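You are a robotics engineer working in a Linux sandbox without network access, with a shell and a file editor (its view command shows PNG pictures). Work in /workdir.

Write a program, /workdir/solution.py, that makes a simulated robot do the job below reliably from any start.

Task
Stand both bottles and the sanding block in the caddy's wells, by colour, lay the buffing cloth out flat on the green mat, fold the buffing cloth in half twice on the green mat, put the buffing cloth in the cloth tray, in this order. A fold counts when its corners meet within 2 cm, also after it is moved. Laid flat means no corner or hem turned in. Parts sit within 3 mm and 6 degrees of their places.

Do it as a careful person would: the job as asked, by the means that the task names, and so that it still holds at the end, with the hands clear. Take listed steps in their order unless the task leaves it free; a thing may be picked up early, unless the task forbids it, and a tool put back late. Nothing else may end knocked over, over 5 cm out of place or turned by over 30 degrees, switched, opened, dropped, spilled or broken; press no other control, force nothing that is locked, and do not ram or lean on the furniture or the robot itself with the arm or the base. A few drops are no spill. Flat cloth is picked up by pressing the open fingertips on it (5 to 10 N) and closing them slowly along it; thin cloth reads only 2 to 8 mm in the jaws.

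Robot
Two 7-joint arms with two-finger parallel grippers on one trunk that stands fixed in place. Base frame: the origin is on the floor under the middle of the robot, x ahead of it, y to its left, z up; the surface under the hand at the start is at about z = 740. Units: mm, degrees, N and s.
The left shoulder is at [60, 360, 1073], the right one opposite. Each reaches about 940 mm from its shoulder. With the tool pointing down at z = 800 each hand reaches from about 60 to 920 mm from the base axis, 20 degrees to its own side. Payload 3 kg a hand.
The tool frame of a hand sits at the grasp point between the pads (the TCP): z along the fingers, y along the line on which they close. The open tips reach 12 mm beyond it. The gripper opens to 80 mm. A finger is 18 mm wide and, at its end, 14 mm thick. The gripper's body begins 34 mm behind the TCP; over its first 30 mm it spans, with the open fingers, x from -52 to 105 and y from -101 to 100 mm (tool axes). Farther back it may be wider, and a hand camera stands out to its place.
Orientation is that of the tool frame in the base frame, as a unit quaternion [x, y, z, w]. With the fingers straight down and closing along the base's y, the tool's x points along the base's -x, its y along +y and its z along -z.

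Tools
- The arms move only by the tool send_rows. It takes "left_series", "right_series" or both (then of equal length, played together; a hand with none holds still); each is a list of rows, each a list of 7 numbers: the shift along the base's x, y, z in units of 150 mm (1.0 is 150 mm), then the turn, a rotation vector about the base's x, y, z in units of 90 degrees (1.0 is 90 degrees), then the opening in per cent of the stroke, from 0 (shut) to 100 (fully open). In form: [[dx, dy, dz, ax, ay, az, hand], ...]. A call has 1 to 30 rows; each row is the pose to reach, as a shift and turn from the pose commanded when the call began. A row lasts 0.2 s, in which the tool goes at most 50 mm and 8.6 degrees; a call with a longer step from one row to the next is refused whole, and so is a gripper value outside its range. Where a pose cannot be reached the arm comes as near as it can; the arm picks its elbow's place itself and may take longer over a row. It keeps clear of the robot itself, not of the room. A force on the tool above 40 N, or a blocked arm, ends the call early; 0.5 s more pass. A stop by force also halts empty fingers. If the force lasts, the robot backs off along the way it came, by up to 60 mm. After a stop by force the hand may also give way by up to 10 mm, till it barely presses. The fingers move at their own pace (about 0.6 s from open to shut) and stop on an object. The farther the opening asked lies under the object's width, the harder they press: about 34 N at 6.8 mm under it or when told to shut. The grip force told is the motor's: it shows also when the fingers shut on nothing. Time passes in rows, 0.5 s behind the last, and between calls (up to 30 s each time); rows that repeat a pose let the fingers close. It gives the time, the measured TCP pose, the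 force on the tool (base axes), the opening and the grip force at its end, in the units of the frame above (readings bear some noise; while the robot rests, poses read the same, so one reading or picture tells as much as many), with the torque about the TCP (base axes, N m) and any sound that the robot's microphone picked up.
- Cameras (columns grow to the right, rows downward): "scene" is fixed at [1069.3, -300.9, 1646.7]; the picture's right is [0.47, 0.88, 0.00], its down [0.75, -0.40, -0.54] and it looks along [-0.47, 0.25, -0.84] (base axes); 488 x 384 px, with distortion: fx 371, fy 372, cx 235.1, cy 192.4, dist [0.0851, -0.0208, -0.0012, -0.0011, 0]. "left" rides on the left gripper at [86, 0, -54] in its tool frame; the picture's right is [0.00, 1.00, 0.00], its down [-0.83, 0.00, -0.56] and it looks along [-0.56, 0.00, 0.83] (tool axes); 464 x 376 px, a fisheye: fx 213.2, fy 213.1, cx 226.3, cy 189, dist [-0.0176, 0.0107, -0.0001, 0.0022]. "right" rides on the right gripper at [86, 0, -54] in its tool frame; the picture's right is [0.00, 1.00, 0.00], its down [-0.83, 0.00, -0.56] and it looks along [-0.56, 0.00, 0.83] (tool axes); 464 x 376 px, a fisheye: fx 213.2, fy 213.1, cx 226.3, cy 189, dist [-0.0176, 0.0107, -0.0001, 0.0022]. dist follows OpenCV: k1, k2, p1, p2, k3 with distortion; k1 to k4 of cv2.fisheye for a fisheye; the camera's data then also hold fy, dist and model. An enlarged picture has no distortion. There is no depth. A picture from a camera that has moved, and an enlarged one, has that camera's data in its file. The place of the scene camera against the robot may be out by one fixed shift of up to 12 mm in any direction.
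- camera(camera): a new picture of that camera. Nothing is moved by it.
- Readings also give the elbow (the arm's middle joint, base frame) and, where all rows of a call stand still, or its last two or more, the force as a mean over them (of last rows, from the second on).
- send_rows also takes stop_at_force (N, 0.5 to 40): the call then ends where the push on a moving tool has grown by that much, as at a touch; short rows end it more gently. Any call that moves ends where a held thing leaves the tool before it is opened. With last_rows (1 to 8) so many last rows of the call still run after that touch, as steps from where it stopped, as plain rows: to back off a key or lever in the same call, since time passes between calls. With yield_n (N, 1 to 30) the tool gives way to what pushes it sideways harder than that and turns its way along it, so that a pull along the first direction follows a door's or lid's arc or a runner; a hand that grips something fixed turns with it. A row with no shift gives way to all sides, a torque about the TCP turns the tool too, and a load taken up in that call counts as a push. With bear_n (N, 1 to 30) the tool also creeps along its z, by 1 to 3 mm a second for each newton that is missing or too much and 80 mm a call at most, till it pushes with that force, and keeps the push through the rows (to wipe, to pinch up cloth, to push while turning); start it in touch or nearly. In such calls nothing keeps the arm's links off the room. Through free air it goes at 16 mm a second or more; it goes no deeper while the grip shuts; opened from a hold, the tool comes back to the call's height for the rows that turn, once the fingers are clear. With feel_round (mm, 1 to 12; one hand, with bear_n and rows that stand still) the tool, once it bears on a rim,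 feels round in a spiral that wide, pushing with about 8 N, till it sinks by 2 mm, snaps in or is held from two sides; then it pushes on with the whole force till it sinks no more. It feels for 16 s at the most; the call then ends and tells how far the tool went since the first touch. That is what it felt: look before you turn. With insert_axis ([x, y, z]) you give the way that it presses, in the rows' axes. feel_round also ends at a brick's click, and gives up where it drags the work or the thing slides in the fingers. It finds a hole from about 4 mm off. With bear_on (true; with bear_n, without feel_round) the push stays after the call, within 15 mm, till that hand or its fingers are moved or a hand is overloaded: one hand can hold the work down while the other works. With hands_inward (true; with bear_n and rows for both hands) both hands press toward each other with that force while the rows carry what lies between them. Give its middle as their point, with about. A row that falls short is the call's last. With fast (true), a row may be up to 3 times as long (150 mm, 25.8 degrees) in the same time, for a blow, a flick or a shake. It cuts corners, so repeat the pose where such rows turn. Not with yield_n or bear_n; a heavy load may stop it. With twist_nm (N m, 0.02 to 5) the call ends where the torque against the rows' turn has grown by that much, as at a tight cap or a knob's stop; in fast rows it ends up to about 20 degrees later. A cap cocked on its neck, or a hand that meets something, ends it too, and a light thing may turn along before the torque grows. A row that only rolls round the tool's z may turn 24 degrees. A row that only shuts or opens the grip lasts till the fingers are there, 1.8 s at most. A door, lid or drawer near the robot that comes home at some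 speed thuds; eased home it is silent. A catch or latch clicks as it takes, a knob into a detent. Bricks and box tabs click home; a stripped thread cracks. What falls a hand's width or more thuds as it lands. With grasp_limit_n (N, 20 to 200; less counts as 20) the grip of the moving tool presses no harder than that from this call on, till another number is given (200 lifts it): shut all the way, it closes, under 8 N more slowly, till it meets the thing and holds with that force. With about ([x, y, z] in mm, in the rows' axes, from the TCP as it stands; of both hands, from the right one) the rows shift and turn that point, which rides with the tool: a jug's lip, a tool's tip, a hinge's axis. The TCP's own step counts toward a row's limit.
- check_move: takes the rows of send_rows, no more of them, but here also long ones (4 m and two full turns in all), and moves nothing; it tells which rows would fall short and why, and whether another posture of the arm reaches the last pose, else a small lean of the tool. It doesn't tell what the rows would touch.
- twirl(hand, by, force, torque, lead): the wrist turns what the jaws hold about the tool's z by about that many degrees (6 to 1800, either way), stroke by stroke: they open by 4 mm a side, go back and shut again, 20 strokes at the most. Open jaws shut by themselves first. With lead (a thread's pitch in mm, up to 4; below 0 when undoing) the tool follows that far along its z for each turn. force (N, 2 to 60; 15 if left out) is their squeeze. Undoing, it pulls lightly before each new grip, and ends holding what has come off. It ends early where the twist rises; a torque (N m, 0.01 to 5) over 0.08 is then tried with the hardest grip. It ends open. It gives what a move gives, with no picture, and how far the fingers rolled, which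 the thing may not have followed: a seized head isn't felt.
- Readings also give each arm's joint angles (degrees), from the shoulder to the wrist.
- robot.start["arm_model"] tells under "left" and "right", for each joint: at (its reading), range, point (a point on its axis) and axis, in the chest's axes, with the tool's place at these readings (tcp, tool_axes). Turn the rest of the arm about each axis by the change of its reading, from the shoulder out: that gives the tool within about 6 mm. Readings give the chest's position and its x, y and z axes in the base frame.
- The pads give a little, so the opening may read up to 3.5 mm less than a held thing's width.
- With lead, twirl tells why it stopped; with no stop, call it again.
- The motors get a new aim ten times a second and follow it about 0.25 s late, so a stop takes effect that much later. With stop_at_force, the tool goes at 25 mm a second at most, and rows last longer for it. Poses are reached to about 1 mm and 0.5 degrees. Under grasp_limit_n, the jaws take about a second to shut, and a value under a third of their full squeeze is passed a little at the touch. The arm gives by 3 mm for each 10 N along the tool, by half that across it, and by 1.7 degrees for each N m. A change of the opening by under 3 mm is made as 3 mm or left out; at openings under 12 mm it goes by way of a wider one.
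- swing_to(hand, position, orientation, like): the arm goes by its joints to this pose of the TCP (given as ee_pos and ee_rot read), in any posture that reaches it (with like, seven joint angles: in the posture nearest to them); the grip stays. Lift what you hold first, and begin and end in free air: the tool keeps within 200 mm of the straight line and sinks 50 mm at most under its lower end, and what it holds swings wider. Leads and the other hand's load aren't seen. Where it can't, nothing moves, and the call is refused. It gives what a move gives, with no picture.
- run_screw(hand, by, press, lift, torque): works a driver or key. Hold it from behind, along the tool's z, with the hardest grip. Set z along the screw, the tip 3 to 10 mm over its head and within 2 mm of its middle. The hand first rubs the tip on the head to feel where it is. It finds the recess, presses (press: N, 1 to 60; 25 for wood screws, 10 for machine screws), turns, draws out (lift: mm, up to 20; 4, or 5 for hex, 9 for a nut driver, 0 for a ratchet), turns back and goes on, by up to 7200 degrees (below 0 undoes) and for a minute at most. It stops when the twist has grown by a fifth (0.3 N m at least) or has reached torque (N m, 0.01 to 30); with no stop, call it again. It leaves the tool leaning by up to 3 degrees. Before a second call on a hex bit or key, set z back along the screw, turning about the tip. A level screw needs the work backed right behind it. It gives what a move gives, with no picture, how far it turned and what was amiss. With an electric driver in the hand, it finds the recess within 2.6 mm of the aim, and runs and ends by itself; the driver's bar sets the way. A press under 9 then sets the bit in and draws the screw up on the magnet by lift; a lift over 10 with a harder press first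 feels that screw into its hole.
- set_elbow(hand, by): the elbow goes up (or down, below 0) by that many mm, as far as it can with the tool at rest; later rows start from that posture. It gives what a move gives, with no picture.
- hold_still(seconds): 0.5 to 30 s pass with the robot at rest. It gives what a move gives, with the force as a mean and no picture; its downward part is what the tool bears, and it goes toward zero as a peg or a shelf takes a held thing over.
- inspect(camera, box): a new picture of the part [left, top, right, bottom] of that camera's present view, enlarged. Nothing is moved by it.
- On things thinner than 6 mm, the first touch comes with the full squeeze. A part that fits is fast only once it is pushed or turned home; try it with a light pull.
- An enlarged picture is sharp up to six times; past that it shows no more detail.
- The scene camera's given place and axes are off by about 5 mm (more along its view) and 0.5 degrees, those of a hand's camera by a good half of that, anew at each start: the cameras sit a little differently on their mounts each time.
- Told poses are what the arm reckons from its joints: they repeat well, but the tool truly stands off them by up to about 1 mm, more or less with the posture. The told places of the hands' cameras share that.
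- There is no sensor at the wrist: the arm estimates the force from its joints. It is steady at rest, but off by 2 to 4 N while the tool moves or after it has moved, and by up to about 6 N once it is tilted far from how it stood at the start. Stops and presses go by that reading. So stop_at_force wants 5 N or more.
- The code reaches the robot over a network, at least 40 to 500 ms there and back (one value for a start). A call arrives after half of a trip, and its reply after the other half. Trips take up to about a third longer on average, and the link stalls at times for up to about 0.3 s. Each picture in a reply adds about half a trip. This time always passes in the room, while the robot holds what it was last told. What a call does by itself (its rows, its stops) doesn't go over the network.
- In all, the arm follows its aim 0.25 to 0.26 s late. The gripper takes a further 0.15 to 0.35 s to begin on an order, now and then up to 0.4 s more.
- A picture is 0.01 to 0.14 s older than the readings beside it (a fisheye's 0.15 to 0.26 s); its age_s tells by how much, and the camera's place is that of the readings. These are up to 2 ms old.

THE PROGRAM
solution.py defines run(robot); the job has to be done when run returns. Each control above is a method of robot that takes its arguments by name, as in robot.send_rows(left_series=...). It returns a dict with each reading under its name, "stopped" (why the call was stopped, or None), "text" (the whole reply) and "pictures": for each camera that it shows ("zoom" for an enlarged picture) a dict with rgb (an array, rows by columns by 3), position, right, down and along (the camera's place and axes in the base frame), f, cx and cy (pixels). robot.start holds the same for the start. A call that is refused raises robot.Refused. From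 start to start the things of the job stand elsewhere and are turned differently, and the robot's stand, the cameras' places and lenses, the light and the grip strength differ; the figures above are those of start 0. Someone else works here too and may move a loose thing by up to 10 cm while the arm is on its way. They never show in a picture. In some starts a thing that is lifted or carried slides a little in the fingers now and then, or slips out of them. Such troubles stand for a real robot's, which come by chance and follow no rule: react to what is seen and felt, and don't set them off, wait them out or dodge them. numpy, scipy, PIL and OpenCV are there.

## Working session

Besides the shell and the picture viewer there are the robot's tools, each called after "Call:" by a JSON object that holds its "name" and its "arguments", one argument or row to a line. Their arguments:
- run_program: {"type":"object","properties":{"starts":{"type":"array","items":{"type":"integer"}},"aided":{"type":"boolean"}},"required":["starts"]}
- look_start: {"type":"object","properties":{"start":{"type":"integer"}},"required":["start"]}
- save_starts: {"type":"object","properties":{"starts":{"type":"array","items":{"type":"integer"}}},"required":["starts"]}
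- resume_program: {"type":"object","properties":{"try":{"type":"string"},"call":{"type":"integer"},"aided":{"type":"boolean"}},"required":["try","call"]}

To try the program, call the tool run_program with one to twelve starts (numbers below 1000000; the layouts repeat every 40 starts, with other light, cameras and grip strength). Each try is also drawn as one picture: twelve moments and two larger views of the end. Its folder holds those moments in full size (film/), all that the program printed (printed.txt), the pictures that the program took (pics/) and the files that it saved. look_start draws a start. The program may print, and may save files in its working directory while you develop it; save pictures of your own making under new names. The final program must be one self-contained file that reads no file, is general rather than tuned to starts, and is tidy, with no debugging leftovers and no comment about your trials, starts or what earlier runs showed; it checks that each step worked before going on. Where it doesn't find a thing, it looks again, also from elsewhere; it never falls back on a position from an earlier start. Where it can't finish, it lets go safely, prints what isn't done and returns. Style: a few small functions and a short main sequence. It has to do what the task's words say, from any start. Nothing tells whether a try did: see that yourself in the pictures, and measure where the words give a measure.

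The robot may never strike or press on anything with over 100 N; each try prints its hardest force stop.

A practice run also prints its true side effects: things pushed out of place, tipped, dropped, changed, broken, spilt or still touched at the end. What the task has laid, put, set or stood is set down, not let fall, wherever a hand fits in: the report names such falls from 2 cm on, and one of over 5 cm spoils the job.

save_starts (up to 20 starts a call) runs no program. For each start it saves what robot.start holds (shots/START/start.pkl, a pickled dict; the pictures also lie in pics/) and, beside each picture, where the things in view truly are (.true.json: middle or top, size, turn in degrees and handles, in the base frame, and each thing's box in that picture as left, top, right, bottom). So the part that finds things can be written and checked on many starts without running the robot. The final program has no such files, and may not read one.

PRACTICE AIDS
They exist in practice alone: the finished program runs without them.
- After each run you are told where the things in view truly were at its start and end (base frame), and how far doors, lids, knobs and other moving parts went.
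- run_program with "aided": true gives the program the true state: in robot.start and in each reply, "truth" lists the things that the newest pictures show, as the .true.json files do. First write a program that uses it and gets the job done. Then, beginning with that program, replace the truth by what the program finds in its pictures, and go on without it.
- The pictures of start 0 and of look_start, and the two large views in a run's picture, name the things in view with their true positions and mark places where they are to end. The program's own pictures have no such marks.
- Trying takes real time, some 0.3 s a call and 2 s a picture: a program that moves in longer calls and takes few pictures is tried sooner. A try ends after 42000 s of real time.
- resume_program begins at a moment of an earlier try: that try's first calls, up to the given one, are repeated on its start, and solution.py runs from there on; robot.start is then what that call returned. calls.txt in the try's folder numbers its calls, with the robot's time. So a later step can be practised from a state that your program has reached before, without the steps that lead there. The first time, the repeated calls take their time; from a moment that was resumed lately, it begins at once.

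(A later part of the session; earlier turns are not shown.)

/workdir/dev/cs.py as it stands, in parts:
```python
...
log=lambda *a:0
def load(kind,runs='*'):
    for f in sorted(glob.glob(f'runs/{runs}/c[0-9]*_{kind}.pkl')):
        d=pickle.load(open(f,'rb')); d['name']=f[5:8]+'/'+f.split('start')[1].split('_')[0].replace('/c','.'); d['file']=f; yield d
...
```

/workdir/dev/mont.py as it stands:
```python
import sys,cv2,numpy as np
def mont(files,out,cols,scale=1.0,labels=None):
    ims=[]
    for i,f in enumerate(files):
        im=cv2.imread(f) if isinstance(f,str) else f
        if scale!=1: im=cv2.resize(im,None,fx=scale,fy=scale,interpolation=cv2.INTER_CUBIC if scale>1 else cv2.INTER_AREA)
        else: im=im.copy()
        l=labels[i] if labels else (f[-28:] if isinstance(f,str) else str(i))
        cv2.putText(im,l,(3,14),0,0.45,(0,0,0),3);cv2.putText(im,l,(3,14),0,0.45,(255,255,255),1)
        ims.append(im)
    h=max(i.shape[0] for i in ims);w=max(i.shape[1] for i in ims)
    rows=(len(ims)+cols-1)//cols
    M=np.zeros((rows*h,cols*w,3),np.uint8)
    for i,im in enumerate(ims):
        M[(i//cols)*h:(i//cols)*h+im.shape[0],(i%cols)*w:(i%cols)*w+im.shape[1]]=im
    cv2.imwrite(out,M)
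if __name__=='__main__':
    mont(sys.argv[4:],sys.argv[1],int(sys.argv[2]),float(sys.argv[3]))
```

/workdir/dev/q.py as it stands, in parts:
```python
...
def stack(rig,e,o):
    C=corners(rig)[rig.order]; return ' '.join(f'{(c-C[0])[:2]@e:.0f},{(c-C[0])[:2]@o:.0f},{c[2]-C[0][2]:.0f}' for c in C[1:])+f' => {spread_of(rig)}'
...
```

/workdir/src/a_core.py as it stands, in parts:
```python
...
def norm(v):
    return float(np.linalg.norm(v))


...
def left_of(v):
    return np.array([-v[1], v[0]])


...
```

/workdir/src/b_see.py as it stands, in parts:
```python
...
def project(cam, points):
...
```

```bash
cd /workdir && cat src/c1_partsee.py src/c2_parts.py dev/e9.py
```

```text
# ---------------------------------------------------------------- seeing the caddy and its parts

WELL_FLOOR, WELL_RIM = BENCH + 8, BENCH + 28
PLATE = box_body(190, 72, 0, 8)
ELBOW_IN = 40           # the elbow is swung toward the mat, away from what stands beyond the caddy


class Shape:
    """One way in which a part can rest: its coloured body, and its convex pieces with 1 for the coloured ones.
    A fallen part has its top toward its own x."""

    def __init__(self, body, pieces=None, fallen=False):
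        self.body, self.pieces, self.fallen = body, pieces or [(body, 1)], fallen
        self.size, self.top = np.ptp(body, axis=0), max(p[:, 2].max() for p, _ in self.pieces)
        self.round = len(body) > 8 and not fallen
        if len(body) > 8:
            self.skin = np.vstack([p[1::4] for p, _ in self.pieces] + [body[::6]])
        else:
            self.skin = np.array([(2 * a + b) / 3 for a in body[1::2] for b in body[1::2]])


class Part:
    """A thing for the caddy, with its well's place along the caddy and that well's sleeve."""

    def __init__(self, name, colour, shapes, well, sleeve):
        self.name, self.colour, self.shapes, self.well = name, colour, shapes, well
        self.sleeve = sleeve + [well, 0, 0]
        self.shape, self.place, self.dropped = shapes[0], None, False

    def seat(self, caddy):
        return np.array([*(caddy[:2] + self.well * way(caddy[3])), WELL_FLOOR, caddy[3]])


def bottle(name, colour, width, label, shoulder, well):
    def lying(points):
        return points[:, ::-1] + [-shoulder / 2, 0, width / 2]

    body = round_body(width, 1, shoulder)
    pieces = [(round_body(width, 0, 31), 1), (round_body(width, 31, label), 0),
              (round_body(width, label, shoulder), 1), (round_body(22, shoulder + 8, shoulder + 24), 0)]
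    shapes = [Shape(body, pieces), Shape(lying(body), [(lying(p), c) for p, c in pieces], True)]
    return Part(name, colour, shapes, well, round_body(width + 9.8, 8, 28))


def make_parts():
    block = [Shape(box_body(49.5, 29.5, 0, 46)), Shape(box_body(46, 49.5, 0, 30), fallen=True)]
    return [Part('sanding block', 'yellow', block, -58, box_body(59, 39, 8, 28)),
            bottle('sealant bottle', 'red', 34, 59, 68, 4), bottle('polish bottle', 'green', 44, 64, 76, 62)]


def likeness(cam, mask, pieces):
    """How well a colour's mask agrees with pieces that are put in their places, from 0 to 1."""
    drawn, near = np.zeros((2, *mask.shape), np.uint8)
    for distance, points, shade in sorted(((norm(p.mean(0) - cam['position']), p, c) for p, c in pieces),
                                          key=lambda e: -e[0]):
        hull = cv2.convexHull(np.clip(project(cam, points), -999, 999).round().astype(np.int32))
        cv2.fillConvexPoly(drawn, hull, shade)
        cv2.polylines(cv2.fillConvexPoly(near, hull, 1), [hull], True, 1, int(12 * cam['f'] / distance) + 1)
    seen = mask & near
    cross = cv2.getStructuringElement(cv2.MORPH_CROSS, (3, 3))
    return float(np.prod([(a & cv2.dilate(b, cross)).sum() / max(a.sum(), 1) for a, b in ((seen, drawn), (drawn, seen))]))


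def peaks(image, apart, least):
    """The cells of an image's local maxima, the highest first."""
    cells = zip(*np.nonzero((image == ndimage.maximum_filter(image, apart)) & (image > least)))
    return sorted(cells, key=lambda cell: -image[cell])


def fit_part(cam, mask, shape, guess):
    """The likeness and the place of a part's shape, fitted from a guess."""
    place = fit([(cam, mask, shape.body)], guess, (16, 10, 6, 3))[0]
    return likeness(cam, mask, [(put(p, place), c) for p, c in shape.pieces]), place


def spot_part(cam, part, caddy):
    """Notes where and how a part rests on the bench. Tells whether it was found."""
    mask = colour_mask(cam['rgb'], part.colour)
    plan = Plan(cam, caddy, 450, BENCH + 0.6 * part.shapes[0].size[2], 2.0)
    patches = ndimage.binary_fill_holes(colour_mask(plan.rgb, part.colour) & plan.seen).astype(np.uint8)
    patches &= 1 - cv2.dilate(cv2.erode(patches, np.ones((35, 35))), np.ones((55, 55)))
    patches = ndimage.binary_opening(patches).astype(np.float32)
    blobs = cv2.GaussianBlur(patches, (0, 0), 9) - cv2.GaussianBlur(patches, (0, 0), 20)
    spots = plan.place([cell[::-1] for cell in peaks(blobs, 15, 0.05)])
    best = 0.5
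    for shape in part.shapes:
        if best > 0.6 and not part.dropped:
            break
        turns = (0,) if shape.round else range(0, 360 if len(shape.pieces) > 1 else 180, 45)
        foot = shape.pieces[0][0][:, 0].mean()
        for xy, turn in itertools.product(sorted(spots, key=lambda s: norm(s - caddy[:2]))[:6], turns):
            score, place = fit_part(cam, mask, shape, [*(xy - foot * way(turn)), BENCH, turn])
            score -= max(0, norm(place[:2] - caddy[:2]) - 280) / 700
            if score > best and norm(place[:2] - part.seat(caddy)[:2]) > 35:
                best, part.shape, part.place = score, shape, place
    log('  ', part.name, part.place is not None and part.place.round(1), round(best, 2), part.shape.fallen)
    return best > 0.5


def spot_clutter(cam, caddy, mat):
    """Points over the large dark things beyond the caddy, and a fence before the rest of the bench."""
    plan = Plan(cam, caddy, 480, BENCH, 4.0)
    dark = ndimage.binary_closing(colour_mask(plan.rgb, 'dark') & plan.seen, iterations=2)
    dark = ndimage.binary_dilation(ndimage.binary_opening(dark, iterations=5), iterations=12, mask=dark)
    dark = ndimage.binary_dilation(dark, iterations=2)
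    border = plan.points[(dark & ~ndimage.binary_erosion(dark)).ravel()][::3]
    beyond = mat.axes[1] * np.sign(mat.local(caddy[:2])[1])
    border = border[(border[:, :2] - caddy[:2]) @ beyond > 150]
    fence = [[*(caddy[:2] + u * mat.axes[0] + 305 * beyond), z] for u in range(-480, 481, 40) for z in (900, 1000, 1100)]
    return np.vstack([border + [0, 0, z] for z in (40, 85, 130)] + [fence])


def caddy_views(cams, parts):
    bodies = [('dark', PLATE)] + [(p.colour, p.sleeve) for p in parts]
    return [(cam, colour_mask(cam['rgb'], colour), body) for cam in cams for colour, body in bodies]


def spot_caddy(cam, parts, around):
    """The place of the dark plate that bears the coloured wells, or None."""
    plan = Plan(cam, around, 280, WELL_FLOOR, 3.0)
    cover = plan.seen * np.maximum(colour_mask(plan.rgb, 'dark'),
                                   0.6 * np.max([colour_mask(plan.rgb, p.colour) for p in parts], 0))
    cells = np.stack(np.mgrid[-40:41, -40:41][::-1], -1) * plan.grain
    scores = []
    for turn in range(0, 180, 6):
        inset = Rect((0, 0), turn, np.ptp(PLATE, axis=0)[:2]).inset(cells)
        plate, margin = inset > 0, (inset < -4) & (inset > -20)
        scores.append(cv2.filter2D(cover, -1, plate / plate.sum() - margin / margin.sum()))
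    guesses = [[*plan.place(cell[::-1])[0], BENCH, 6 * np.argmax([s[cell] for s in scores]) + flip]
               for cell in peaks(np.max(scores, 0), 41, 0)[:4] for flip in (0, 180)]
    views = caddy_views([cam], parts)
    place, share, _ = max((fit(views, guess) for guess in guesses), key=lambda f: f[1], default=(None, 0, None))
    log('caddy', place.round(1), round(share, 2), np.max(scores).round(2))
    return place if share > 0.25 else None


def look_over_parts(rig, hand, centre, attempt):
    """A wide picture of the bench round a point; each attempt takes it from another place."""
    out = outward(hand, centre)
    target = centre + (20, 90, -70)[attempt % 3] * out + (0, 60, -60)[attempt % 3] * left_of(out)
    rig.move({hand: [changed(rig.aim[hand], z=max(rig.aim[hand][2], 1050)),
                     view_pose([*target, BENCH], 530, heading(out))]}, hold=1)
    rig.settle(hand, ELBOW_IN)
    return picture(rig, hand, put(box_body(620, 520, 0, 0), [*centre, BENCH, heading(out)]) if attempt < 3 else None)


def look_closely(rig, hand, place, body, turn=0, lean=0, distance=280):
    out = outward(hand, place)
    q = view_pose([*place[:2], WELL_RIM], distance, heading(out) - SIDE[hand] * turn, lean * out)
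    rig.move({hand: [q]}, hold=2)
    return picture(rig, hand, put(body, place))


def calibrate(rig, hand, parts, caddy):
    """Views the empty caddy from three sides, which tells how the camera sits on the hand."""
    cams = [look_closely(rig, hand, caddy, box_body(220, 100, 0, 30), *view)
            for view in ((150, 28, 260), (80, 10, 220), (0, 0, 280))]
    place, share, mount = fit(caddy_views(cams, parts), caddy, (12, 6, 3, 2), with_mount=True)
    log('calibrated', place.round(1), round(share, 2), mount.round(2))
    if share > 0.6:
        rig.mount[hand] += mount
    return share > 0.6


def check_caddy(rig, hand, parts, caddy):
    """A close look at the caddy. Returns its exact place and the parts that are not in their wells."""
    def seated(part):
        mask, sleeve = colour_mask(cam['rgb'], part.colour), [(put(part.sleeve, caddy), 1)]
        home, perched = (likeness(cam, mask, sleeve + [(put(p + [0, 0, z], part.seat(caddy)), c)
                                                       for p, c in part.shapes[0].pieces]) for z in (0, 20))
        log('   seated?', part.name, round(home, 2), round(perched, 2), round(likeness(cam, mask, sleeve), 2))
        return home > max(0.5, perched - 0.05, likeness(cam, mask, sleeve))

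    cam = look_closely(rig, hand, caddy, box_body(220, 100, 0, 100), 70, 10)
    dbg_pic(rig, 'close')
    caddy = fit(caddy_views([cam], parts), caddy)[0]
    loose = [p for p in parts if not seated(p)]
    caddy = fit(caddy_views([cam], loose), caddy, (4, 2))[0]
    log('close', caddy.round(1), rig.robot.T.get('polishing caddy', {}).get('centre'))
    for part in set(parts) - set(loose):
        part.shape, part.place = part.shapes[0], part.seat(caddy)
    return caddy, loose


def find_block_top(rig, hand, part):
    """Looks round a block that has fallen for the face with the lettering, which is its top."""
    out = heading(outward(hand, part.place))
    first = wrap(SIDE[hand] * (out - part.place[3]) + 45 + 45, 90) - 45
    cams = [look_closely(rig, hand, part.place, box_body(80, 80, 0, 50), turn, 0, 190) for turn in (first, first + 180)]
    dbg_pic(rig, 'blocktop')
    views = [(cam, colour_mask(cam['rgb'], part.colour)) for cam in cams]
    on_end = Shape(box_body(46, 29.5, 0, 49.5), fallen=True)
    (place, _, _), shape = max(((fit([(*v, s.body) for v in views], part.place + [0, 0, 0, turn]), s)
                                for s in part.shapes + [on_end] for turn in (0, 90)), key=lambda f: f[0][1])
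    grid = np.stack(np.mgrid[-0.35:0.35:30j, -0.35:0.35:30j], -1).reshape(-1, 2)
    ink = {}
    for axis, sign, turn in ((2, 1, None), (0, 1, 0), (1, 1, 90), (0, -1, 180), (1, -1, 270)):
        face = put((np.insert(grid, axis, sign / 2, 1) + [0, 0, 0.5]) * shape.size, place)
        normal = face.mean(0) - put(shape.body, place).mean(0)
        cam = max(cams, key=lambda c: unit(c['position'] - face.mean(0)) @ normal)
        shade = ndimage.map_coordinates(cam['rgb'][..., 0].astype(float), project(cam, face).T[::-1], order=1)
        ink[turn] = np.mean(shade < 0.62 * np.median(shade))
    turn = max(ink, key=ink.get)
    log('ink', {k: round(float(v), 3) for k, v in ink.items()}, shape.size, place.round())
    if ink[turn] < 0.02:
        part.shape, part.place = Shape(shape.body, fallen=True), place
    elif turn is None:
        part.shape, part.place = part.shapes[0], place
    else:
        part.shape, part.place = on_end if shape.top > 40 else shape, place + [0, 0, 0, turn]


# ---------------------------------------------------------------- filling the caddy

PLAY = 22.0             # by which the open fingers are wider than a part
SLIDE = 21.0            # room under a carried part, which may slide in the fingers


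def holding(hand, shape, place, yaw, tilt, depth):
    """The pose that holds a part at a place; the fingers tilt about the line on which they close."""
    width = shape.size[1 if shape.round or abs(wrap(yaw - place[3], 180)) < 45 else 0]
    return pose(place, place[2] + shape.top - depth, yaw_for(hand, place, yaw), tilt * way(yaw), width + PLAY)


def easiest(hand, poses, obstacles):
    return min(((awkwardness(hand, q, obstacles), q) for q in poses), key=lambda e: e[0])


def best_grasp(hand, part, seat, obstacles):
    """The cost and the two poses of the best way to take a part and to seat it."""
    shape, options = part.shape, []
    grips = [(range(0, 360, 15), d) for d in (28, 21)] if shape.round else [((0, 180), 9), ((90, 270), 9)]
    for tilt in (0, -12, 12, -24, 24, -36, 36, -45, -54):
        if options and min(o[0] for o in options) < abs(tilt) / 3:
            break
        for rank, (turns, depth) in enumerate(grips):
            (to_take, take), (to_give, give) = (
                easiest(hand, [holding(hand, shape, p, p[3] + turn, tilt, depth) for turn in turns], obstacles)
                for p in (part.place, seat))
            options.append((to_take + to_give + abs(tilt) / 3 + 8 * rank, take, give))
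    return min(options, key=lambda o: o[0])


def surroundings(part, parts, caddy, clutter, seated=()):
    """Points over all that stands round a part, with some of the others thought of as seated."""
    others = [p for p in parts if p is not part]
    return np.vstack([clutter] + [put(p.sleeve[1::2], caddy) for p in others]
                     + [put(p.shape.skin, p.seat(caddy) if p in seated else p.place) for p in others])


def next_part(hand, parts, loose, caddy, clutter):
    """Picks the order that leaves the hand most room. Returns its first part with its cost and poses."""
    orders = [[(p, frozenset(order[:i])) for i, p in enumerate(order)] for order in itertools.permutations(loose)]
    plans = {(p, done): best_grasp(hand, p, p.seat(caddy), surroundings(p, parts, caddy, clutter, done))
             for p, done in set(itertools.chain(*orders))}
    order = min(orders, key=lambda steps: sum(plans[s][0] for s in steps))
    log('order', [(s[0].name, round(plans[s][0])) for s in order])
    return (order[0][0], *plans[order[0]])


def grips(rig, hand, q):
    """Whether the fingers press on a thing as wide as the one that a pose was made for."""
    return abs(rig.opening(hand) + 1 - (q[6] - PLAY)) < 5 and rig.read[hand + '_gripper_force'] > 8


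def take_part(rig, hand, part, q):
    """Hovers over a part, makes sure that it is still there, and grips it."""
    rig.move({hand: [changed(q, z=BENCH + 290), changed(q, z=BENCH + 180)]})
    if not rig.move({hand: [changed(q, z=BENCH + part.shape.top + 28)]}, hold=2, exact=True, stop_at_force=12):
        cam = picture(rig, hand)
        score, place = fit_part(cam, colour_mask(cam['rgb'], part.colour), part.shape, part.place)
        turn = 0 if part.shape.round else place[3] - part.place[3]
        log('hover', part.name, (place - part.place).round(1), round(score, 2), q.round())
        dbg_pic(rig, 'hover')
        q = changed(q, xy=put(q[:3] - part.place[:3], [*place[:3], turn])[:2], yaw=q[3] + turn,
                    lean=q[4:6] @ way(q[3]) * way(q[3] + turn))
        if (score > 0.5 and norm(place[:2] - part.place[:2]) < 14
                and not rig.move({hand: [q]}, step=20, exact=True, stop_at_force=10)):
            rig.grip([hand], [q[6] - PLAY + 4, 0, 0])
            log('grip', rig.opening(hand), rig.read[hand + '_gripper_force'], rig.pos(hand))
            if grips(rig, hand, q):
                return True
            rig.grip([hand], [q[6]])
    rig.rise(hand, BENCH + 180)
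    return False


def carry_way(start, goal, vias, obstacles):
    """Poses that carry an upright part by way of some points, no higher than what is in the way calls for."""
    corners = np.array([start[:2], *vias, goal[:2]])
    run = np.r_[0, np.cumsum(np.linalg.norm(np.diff(corners, axis=0), axis=1))]
    tilt, foot = goal[4:6] @ way(goal[3]), min(start[2], goal[2])
    path, lifts = [], []
    for t in np.linspace(0, 1, 3 + int(max(abs(goal[3] - start[3]) / 7, run[-1] / 22))):
        yaw = start[3] + t * (goal[3] - start[3])
        q = pose([np.interp(t * run[-1], run, c) for c in corners.T], foot, yaw, tilt * way(yaw), 0)
        lift = max([BENCH, *obstacles[np.linalg.norm(obstacles[:, :2] - q[:2], axis=1) < 42, 2]]) - BENCH + SLIDE
        while lift < 130 and clearance(changed(q, z=foot + lift, gap=goal[6] - PLAY), obstacles) < 9:
            lift += 12
        path.append(q)
        lifts.append(min(lift, 150))
    lifts[0], lifts[-1] = max(lifts[0], start[2] - foot), max(lifts[-1], WELL_RIM - BENCH + SLIDE)
    return [changed(q, z=foot + lift) for q, lift in zip(path, ndimage.maximum_filter1d(lifts, 3))]


def lower_part(rig, hand, goal):
    """Lowers the held part till it stands, feeling for the hole if it meets a rim. Tells whether it went down."""
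    def height():
        return rig.pos(hand)[2] - goal[2]

    if rig.move({hand: [changed(goal, z=goal[2] + 20 + SLIDE, gap=0)]}, step=20, exact=True) or not grips(rig, hand, goal):
        return False
    rig.move({hand: [changed(goal, z=goal[2] - 2, gap=0)]}, step=5, exact=True, stop_at_force=8)
    log('seat', (rig.pos(hand) - goal[:3]).round(1), rig.read[hand + '_ft_force'])
    for _ in range(2):
        if 3 < height() < 19 and grips(rig, hand, goal):
            rig.move({hand: [changed(rig.measured(hand, 0), z=goal[2] - 1)]}, step=3, exact=True, stop_at_force=10)
            log('pushed', (rig.pos(hand) - goal[:3]).round(1))
    if 13 < height() < 26 and grips(rig, hand, goal):
        rig.grip([hand], [0] * 3, bear_n=10, feel_round=6, insert_axis=[0, 0, -1])
        log('felt', (rig.pos(hand) - goal[:3]).round(1))
    return height() <= 13


def release_part(rig, hand):
    rig.grip([hand], [min(rig.opening(hand) + 16, 80)])
    rig.rise(hand, max(rig.pos(hand)[2], BENCH + 170))


def seat_part(rig, hand, part, take, give, beside, obstacles):
    """Takes a part into its well from the side; one that will not go in is stood back on the bench."""
    if not take_part(rig, hand, part, take):
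        return
    start, gate = rig.aim[hand], give[:2] + 75 * beside
    detour = 90 * left_of(unit(gate - start[:2]))
    path = min((carry_way(start, give, vias, obstacles) for vias in
                ([], [gate], *([(start[:2] + gate) / 2 + k * detour, gate] for k in (-1, 1)))),
               key=lambda poses: sum(q[2] - start[2] + 10 for q in poses))
    stopped = rig.move({hand: path}, step=28, exact=True)
    log('carried', [int(q[2] - start[2]) for q in path], rig.opening(hand))
    if (stopped or not lower_part(rig, hand, give)) and grips(rig, hand, give):
        reached = np.argmin([norm(q[:2] - rig.pos(hand)[:2]) for q in path])
        rig.move({hand: [changed(q, z=q[2] + 10) for q in path[reached::-1]]}, step=28, exact=True)
        rig.move({hand: [start]}, step=5, exact=True, stop_at_force=8)
    part.dropped |= not grips(rig, hand, give)
    release_part(rig, hand)


def stand_up(rig, hand, part, obstacles):
    """Takes a fallen part near its top, turns it upright and sets it down."""
    shape, place = part.shape, part.place
    reach = shape.size[0] / 2 - 9
    xy, low, high = place[:2] + reach * way(place[3]), max(shape.top / 2, shape.top - 9 - 20 * (len(shape.pieces) > 1)), shape.size[0] - 9
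    spots = [xy] + [xy + 60 * way(a) for a in range(0, 360, 60)]
    options = []
    for flip, tilt in itertools.product((1, -1), (10, 20, 28, 36, 45)):
        yaw, gap = place[3] + 90 - 90 * flip, shape.size[1] + PLAY
        after = flip * min(90 - tilt, 62 if high < 50 else 80)
        take = pose(xy, BENCH + low, yaw_for(hand, xy, yaw), -flip * tilt * way(yaw), gap)
        cost, give = easiest(hand, [pose(s, BENCH + high + 1, yaw_for(hand, s, a), after * way(a), gap)
                                    for s in spots if np.linalg.norm(obstacles[:, :2] - s, axis=1).min() > 55 or s is xy
                                    for a in heading(flip * outward(hand, s)) + np.arange(-60, 61, 20)], obstacles)
        options.append((cost + awkwardness(hand, take, obstacles) + 0.3 * abs(after) + 90 - tilt - abs(after), take, give))
    cost, take, give = min(options, key=lambda o: o[0])
    log('stand up', round(cost), take.round(), give.round())
    if cost < 300 and take_part(rig, hand, part, take):
        take = rig.aim[hand]
        tilts = np.linspace(take[4:6] @ way(take[3]), give[4:6] @ way(give[3]), 20)
        path = [changed(q, z=BENCH + 210, lean=t * way(q[3]), gap=0) for q, t in zip(np.linspace(take, give, 20), tilts)]
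        if not rig.move({hand: path + [changed(give, z=give[2] + 70, gap=0)]}, exact=True):
            rig.move({hand: [changed(give, z=give[2] - 3, gap=0)]}, step=5, exact=True, stop_at_force=6)
        log('stood', rig.pos(hand) - give[:3])
        release_part(rig, hand)


def fill_caddy(rig, mat, tray):
    """Stands the three parts in their wells. Returns points all over the filled caddy."""
    side = -np.sign(mat.local(tray.centre)[1])
    hand, around = 'left' if side > 0 else 'right', mat.at(0, side * 310)
    parts = make_parts()
    loose, misses, calibrated = parts, 0, False
    for attempt in range(16):
        cam = look_over_parts(rig, hand, around, misses)
        dbg_pic(rig, 'wide')
        caddy = spot_caddy(cam, parts, around)
        misses += 1
        if misses > 7:
            break
        if caddy is None:
            continue
        around = (mat.at(0, side * 330) + caddy[:2]) / 2
        if not calibrated:
            calibrated = calibrate(rig, hand, parts, caddy)
            cam = remounted(cam, rig.mount[hand])
        caddy, loose = check_caddy(rig, hand, parts, caddy)
        sleeves = np.vstack([put(p.sleeve[1::2], caddy) for p in parts])
        if not loose:
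            return np.vstack([put(p.shape.skin, p.place) for p in parts] + [sleeves])
        if not all(spot_part(cam, p, caddy) for p in loose):
            continue
        misses, clutter = 0, spot_clutter(cam, caddy, mat)
        if parts[0] in loose and parts[0].dropped:
            find_block_top(rig, hand, parts[0])
        rig.settle(hand, ELBOW_IN)
        fallen, upright = ([p for p in loose if p.shape.fallen == state] for state in (True, False))
        part, cost, take, give = next_part(hand, parts, upright, caddy, clutter) if upright else [np.inf] * 4
        if fallen and cost > 100:
            part = fallen[attempt % len(fallen)]
        obstacles = np.vstack([surroundings(part, parts, caddy, clutter), sleeves])
        if part.shape.fallen:
            stand_up(rig, hand, part, obstacles)
        else:
            seat_part(rig, hand, part, take, give, side * mat.axes[1], obstacles)
    raise Failed('not in the caddy: ' + ', '.join(p.name for p in loose))


def run(robot):
    robot=Spy(robot); rig=Rig(robot); robot.rig=rig
    mat,tray=survey(rig)
    try: fill_caddy(rig,mat,tray)
    except Failed as e: print(e)
    park(rig)
```

```bash
cd /workdir && cat dev/cs.py dev/z.sh; ls runs/111_start0 | head -50
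```

```text
import sys,pickle,glob,os;sys.path.insert(0,'dev')
from mont import mont
for _f in 'a_core b_see d_clothsee'.split(): exec(open(f'src/{_f}.py').read())
log=lambda *a:0
def load(kind,runs='*'):
    for f in sorted(glob.glob(f'runs/{runs}/c[0-9]*_{kind}.pkl')):
        d=pickle.load(open(f,'rb')); d['name']=f[5:8]+'/'+f.split('start')[1].split('_')[0].replace('/c','.'); d['file']=f; yield d
if __name__=='__main__':
    D=list(load(sys.argv[1],sys.argv[2]))[int(sys.argv[3]):int(sys.argv[4])]; ims=[]; N=int(os.environ.get('N',270))
    for d in D:
        cam=d['cam']; C=d['C'][d['order']]; im=cam['rgb'][:,:,::-1].copy(); c=project(cam,[[*(d['c']+22*d['inward']),748]])[0]
        s=cam['f']/320*48; M=np.array([[-1,0,c[0]+s],[0,-1,c[1]+s*0.75]])*N/(2*s); im=cv2.warpAffine(im,M,(N,N*3//4),flags=cv2.INTER_AREA)
        for i,p in enumerate(project(cam,C)):
            cv2.circle(im,tuple((M@[*p,1]).astype(int).tolist()),2,[(255,0,0),(255,255,0),(255,0,255),(0,0,0)][i],-1)
        ims.append(im)
    print(cam['rgb'].shape,cam['f']); mont(ims,'dev/m1.png',int(os.environ.get('COLS',7)),1,[d['name'][4:] for d in D])
#!/bin/bash
cd /workdir; d=$(ls -d runs/* | tail -1); cut -c1-${W:-170} $d/log.txt | grep -v '^settle\|as was asked'; echo $d $(tail -1 $d/calls.txt); rm -f dev/m1.png; python3 dev/vz.py $d/d[0-9]*${1:-top}*ls: cannot access 'runs/111_start0': No such file or directory
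```

```bash
cd /workdir && ls runs | tail -30; ls runs/111*start0* | head -60 | tr '\n' ' '; cat dev/vz.py; df -h . | tail -1
```

```text
097_start15
098_start15
099_start5
100_start0
101_start0
102_start15
103_start15
104_start15
105_start15
106_start0
107_start0
108_start0
109_start0
110_start0
111_start1
111_start10
111_start11
111_start12
111_start14
111_start16
111_start17
111_start2
111_start3
111_start4
111_start6
111_start8
112_start0
113_start0
114_start0
115_start17
import sys,pickle,glob,os;sys.path.insert(0,'dev')
from mont import mont
for _f in 'a_core b_see d_clothsee'.split(): exec(open(f'src/{_f}.py').read())
ims=[];L=[];H=int(os.environ.get('HALF',185));N=int(os.environ.get('N',480))
for f in sys.argv[1:]:
    if f.endswith('png'):
        im=cv2.imread(f); ims.append(cv2.resize(im,None,fx=N/max(im.shape),fy=N/max(im.shape))); L.append(f[14:-4]); continue
    cam,t,c,m=pickle.load(open(f,'rb'))[:4]
    v=ClothView(Plan(cam,c,260,744),Rect(*m)); p=Plan(cam,v.centre,H,744,2*H/N)
    g=p.rgb[:,:,1].astype(float); mk=cloth_mask(p,Rect(*m)); med=np.median(g[mk]); im=p.rgb[:,:,::-1].copy()
    e=np.clip((cv2.GaussianBlur(g,(0,0),1)/med-1)*330+150,0,255).astype(np.uint8); im[mk]=e[mk][:,None]
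    for k in (t['own_corners'] if t else []):
        k=np.array(k); kk=cam['position']+(k-cam['position'])*(744-cam['position'][2])/(k[2]-cam['position'][2])
        o=tuple(((kk[:2]-p.origin)/p.grain).astype(int).tolist()); cv2.circle(im,o,3,(255,0,255),1); cv2.putText(im,f'{k[2]-743:.0f}',(o[0]+6,o[1]+4),0,0.4,(0,0,255),1)
    ims.append(im); L.append(f[5:8]+f[14:-4])
mont(ims,'dev/m1.png',int(os.environ.get('COLS',4)),1,L)
/dev/vda        252G  4.8G   77G   6% /ls: cannot access 'runs/111*start0*': No such file or directory
```

```bash
cd /workdir && for d in runs/111_*; do echo -n "${d#runs/111_start}: "; grep -h '^RESULT \(strip\|square\|tray\)' $d/log.txt | sed 's/RESULT //; s/\[[^]]*\].*call/@/; s/=> (\([0-9]*\), \([0-9]*\))/=\1\/\2/; s/strip/\n  /; s/square/|/; s/tray  /|/' | tr '\n' ' ' | sed 's/    */\n   /g'; echo; done; grep -n "def drag" -A22 runs/110_start0/solution.py
```

```text
1: 
   B 7,-6,-1 A -9,11,6 @ 173 | 7,-7,0 10,3,1 -6,4,4 =17/17 @ 209 | 1,-5,1 2,-1,3 -13,-4,6 =16/16 @ 227
   B 5,12,4 A 20,13,11 @ 512 | 7,8,2 -2,11,5 -9,9,14 =16/20 @ 550 | -15,19,3 -27,19,2 -35,22,12 =42/43 @ 567 
10: 
   B -0,-5,1 A 13,9,3 @ 346 | 3,-4,0 -2,9,8 -24,-8,17 =28/32 @ 385 | -1,-5,2 -6,5,10 -27,-6,15 =27/31 @ 402
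   B 5,-18,5 A 20,-24,1 @ 826 | 5,-29,1 15,-6,10 12,2,16 =31/35 @ 866 | 2,-24,3 6,-2,14 -4,8,17 =33/36 @ 885 
11: 
   B 5,-5,0 A 16,17,-6 @ 133 | 3,-4,0 14,6,3 3,-1,7 =15/15 @ 175 | -5,-2,1 -6,3,5 -25,5,7 =25/26 @ 192
   B -3,-3,5 A 18,14,-3 @ 398 | 1,-8,4 2,11,8 -4,-4,8 =19/19 @ 437 | 1,-8,6 -1,2,10 -20,-15,13 =25/28 @ 455 
12: 
   B 5,-7,10 A 6,20,-12 @ 281 | 9,-5,-1 2,1,8 -5,-14,8 =16/18 @ 320 | -1,-3,5 -20,3,11 -32,-8,9 =33/34 @ 336
   B 2,-6,0 A 10,16,0 @ 768 | 4,-5,0 11,-2,22 9,-13,18 =16/25 @ 809 | 2,-4,0 -5,0,24 -12,-15,20 =19/28 @ 827 
14: 
   B -7,-1,2 A 18,30,0 @ 146 | -17,9,0 11,13,14 5,-14,8 =33/34 @ 183 | -19,9,0 -1,12,14 -22,-6,12 =27/27 @ 200
   B -8,22,1 A 23,15,-2 @ 341 | -10,28,3 8,22,27 14,14,17 =29/35 @ 377 | -31,14,7 -11,-1,25 -8,-9,15 =34/35 @ 396
   B 10,3,4 A 16,14,3 @ 587 | 8,10,2 46,-20,-3 50,-27,9 =57/58 @ 623 | 2,10,1 50,-8,-4 39,-22,8 =51/51 @ 642 
16: 
   B 8,14,-2 A 9,8,0 @ 142
   B 8,14,-2 A 9,8,0 @ 155
   B 12,-3,0 A 24,4,2 @ 262 | 17,-3,0 16,-23,15 15,-21,10 =28/31 @ 300 | 14,-2,0 -3,-19,17 -2,-16,10 =25/30 @ 321
   B 11,-1,0 A 20,21,12 @ 619 | 8,3,0 21,-3,5 5,-21,10 =24/26 @ 655 | 6,2,0 8,-2,11 -27,5,11 =36/36 @ 672 
17: 
   B 1,9,7 A 18,8,-2 @ 146 | 4,9,0 7,11,4 4,2,9 =13/14 @ 182 | 2,10,0 -7,16,6 -26,18,9 =32/33 @ 199
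   B 2,-3,6 A 13,6,9 @ 380 | 4,-4,2 11,4,2 -2,9,9 =14/16 @ 416 | -5,-3,2 -1,7,2 -23,21,11 =31/33 @ 434 
2: 
   B 10,-4,0 A 14,17,2 @ 179 | 7,-4,0 17,1,10 8,-7,17 =17/20 @ 218 | 2,-3,0 4,-6,6 -7,-18,11 =19/22 @ 235
   B 1,8,9 A 13,4,11 @ 461 | 4,7,1 8,4,0 1,-3,8 =11/13 @ 500 | 2,8,1 1,3,3 -14,9,9 =17/19 @ 517 
3: 
   B 11,-12,-1 A 11,2,5 @ 183 | 9,-4,0 30,-23,5 27,-11,10 =37/38 @ 227 | 3,-3,1 28,-29,16 12,-34,15 =40/43 @ 243
   B -11,-10,-4 A 13,26,-1 @ 419 | -17,-6,1 -0,11,11 -14,-19,15 =33/33 @ 456 | -17,-6,-5 -18,16,5 -31,-14,13 =35/37 @ 472
   B -4,1,0 A 8,12,0 @ 694 | -2,-6,1 4,6,7 -4,-4,12 =14/16 @ 732 | 1,-2,0 4,3,7 -16,-7,11 =22/22 @ 748 
4: 
   B -10,19,-3 A 1,-3,1 @ 128 | -9,15,0 16,15,16 0,5,7 =25/30 @ 163 | 4,15,2 4,28,9 -13,9,8 =28/29 @ 182
   B -17,5,19 A 9,-12,18 @ 394 | -3,4,11 -0,-7,12 -11,-1,15 =13/19 @ 430 | -8,4,14 -5,-7,15 -16,2,15 =16/22 @ 449
   B 3,-11,6 A 11,18,-1 @ 633 | 4,-3,0 -0,46,10 -4,19,17 =49/50 @ 673 | 2,-4,1 11,37,14 -3,10,18 =42/44 @ 689 
6: 
8: 
   B 9,-5,0 A 23,20,0 @ 127 | 12,-8,0 19,6,2 -60,-34,6 =88/89 @ 165 | 2,-4,1 3,4,6 -77,-26,10 =86/86 @ 182
   B 5,4,2 A 13,-22,4 @ 610 | 3,-4,1 18,-13,8 -1,15,30 =34/41 @ 646 | -0,-4,1 1,-17,21 -23,29,14 =52/53 @ 663 
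1682:def drag(rig,hand,xy,d,floor,force,yaw):
1683-    q=pose(xy,0,yaw_for(hand,xy,yaw,180),gap=0)
1684-    rig.move({hand:[changed(rig.aim[hand],z=850),changed(q,z=850),resting(q,floor+14)]},exact=True)
1685-    if force>0:
1686-        rig.move({hand:[resting(q,floor)]},step=1.4,exact=True,stop_at_force=5); rig.grip([hand],[0]*3,bear_n=force)
1687-    else: rig.move({hand:[resting(q,floor-force)]},step=2,exact=True,hold=1)
1688-    z=rig.pos(hand)[2]-floor-TIP; f=rig.read[hand+'_ft_force'][2]
1689-    rig.read=rig.robot.send_rows(**{hand+'_series':[[*(d*t/150).tolist(),0,0,0,0,0] for t in (0.2,0.4,0.6,0.8,1,1)]}); F=rig.read[hand+'_ft_force']
1690-    rig.rise(hand,820); return round(z,1),f,F
1691-def run(robot):
1692-    rig,mat=begin(robot); tray=rig.tray; e,o=-tray.axes[1],-tray.axes[0]; rig.order=[0,1,2,3]; log('RESULT',stack(rig,e,o))
1693-    for d,force in ((10*e,3),(10*o,3),(-10*e,-5),(10*e,-3.5)):
1694-        c=corners(rig)[0,:2]; r=drag(rig,'left',corners(rig)[3,:2]-22*(e+o),d,TRAY_FLOOR,force,heading(d))
1695-        dbg_side(rig,c,50); log('RESULT',r,stack(rig,e,o),(corners(rig)[0,:2]-c)@np.array([e,o]).T)
```

```bash
cd /workdir && N=360 COLS=5 python3 dev/cs.py square '111*' 0 20
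```

```text
(464, 464, 3) 752.5
```

View /workdir/dev/m1.png

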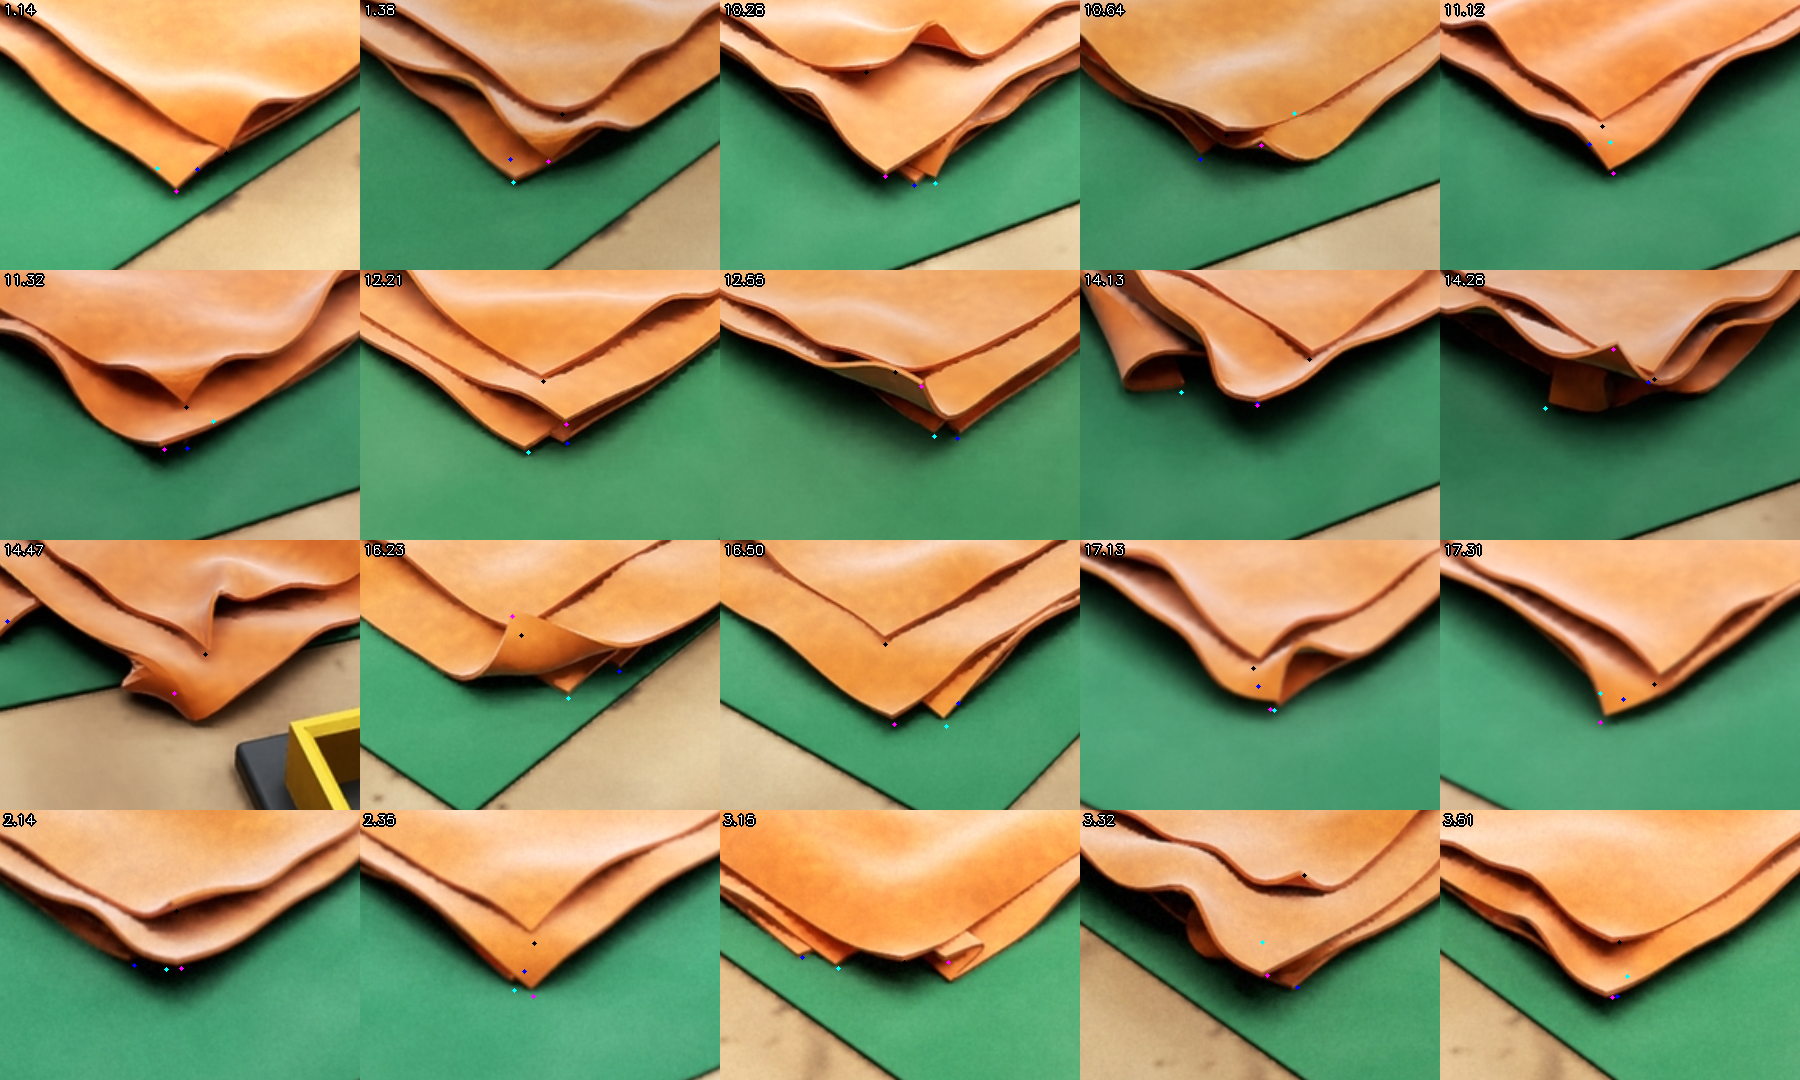

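```bash
cd /workdir && cat > dev/vt.py <<'EOF'
import sys; sys.path.insert(0,'dev')
from cs import *
G=0.5
def hem_map(cam,corner,inward,z):
    s,t=np.meshgrid(np.arange(-55,55,G),np.arange(85,-30,-G))
    xy=corner+s[...,None]*-left_of(inward)+t[...,None]*inward
    uv=project(cam,np.c_[xy.reshape(-1,2),np.full(s.size,z)]).astype(np.float32).reshape(*s.shape,2)
    rgb=cv2.remap(cam['rgb'],uv,None,cv2.INTER_LINEAR,borderMode=cv2.BORDER_REPLICATE).astype(np.float32)
    L=np.log(rgb[...,0]*0.6+rgb[...,1]*0.4+12)
    def grad(sig): return np.stack([ndimage.gaussian_filter(L,sig,order=o) for o in ((1,0),(0,1))])
    g=grad(1.2)-0.9*grad(4.0)*0
    e=np.hypot(g[0]*1.4,g[1])*(g[0]<0.3*np.abs(g[1]))
    red=ndimage.maximum_filter1d((rgb[...,0]>1.22*rgb[...,1])&(rgb[...,0]>1.5*rgb[...,2]),7,axis=0)
    return xy,rgb,np.clip((e-0.012)/0.04,0,1)*red
def arms(gain,keep=0.97,bend=0.07):
    out=[]
    for g in (gain,gain[:,::-1]):
        F=np.zeros_like(g); f=np.zeros(len(g))
        for j in range(g.shape[1]):
            p=np.pad(f,4)
            f=(1-keep)*g[:,j]+keep*np.max([p[4-d:len(p)-4-d]-(1-keep)*bend*(d-1)**2*(1 if d>1 else 4) for d in range(-1,5)],0); F[:,j]=f
        out.append(F)
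    return out[0],out[1][:,::-1]
def analyse(d,z):
    xy,rgb,e=hem_map(d['cam'],d['c'],d['inward'],z)
    ridge=e*(ndimage.gaussian_filter1d(e,1.5,axis=0)>=ndimage.maximum_filter1d(ndimage.gaussian_filter1d(e,1.5,axis=0),3,axis=0)-0.12)
    above=np.roll(np.cumsum(np.clip(2*e-0.6,0,1),0),5,0); above[:5]=0
    a,b=arms(e*np.exp(-above/3)); top=np.sqrt(a.clip(0)*b.clip(0))
    a,b=arms(e,0.93); allv=np.minimum(a,b)
    return xy,rgb,e,top,allv
if __name__=='__main__':
    D=list(load(sys.argv[1],sys.argv[2]))[int(sys.argv[3]):int(sys.argv[4])]; ims=[]; L=[]
    for d in D:
        z=746; xy,rgb,e,top,allv=analyse(d,z); cam=d['cam']
        im=(rgb[:,:,::-1]*(1-0.7*e[...,None])).astype(np.uint8).copy(); C=d['C'][d['order']]
        P=cam['position']+(C-cam['position'])*((z-cam['position'][2])/(C[:,2]-cam['position'][2]))[:,None]
        for i,p in enumerate(P):
            k=np.unravel_index(np.linalg.norm(xy-p[:2],axis=2).argmin(),e.shape); cv2.circle(im,(int(k[1]),int(k[0])),2,[(255,0,0),(255,255,0),(255,0,255),(0,0,255)][i],-1)
        k=np.unravel_index(top.argmax(),e.shape); cv2.circle(im,(int(k[1]),int(k[0])),7,(255,255,255),1)
        for c in zip(*np.nonzero((allv==ndimage.maximum_filter(allv,13))&(allv>0.72))): cv2.circle(im,(int(c[1]),int(c[0])),4,(0,255,255),1)
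        ims.append(im); L.append(d['name'][4:]+f' {top.max():.2f}')
    mont(ims,'dev/m1.png',7,1.2,L)
EOF
python3 dev/vt.py square '111*' 0 28
```

```text
(no output)
```

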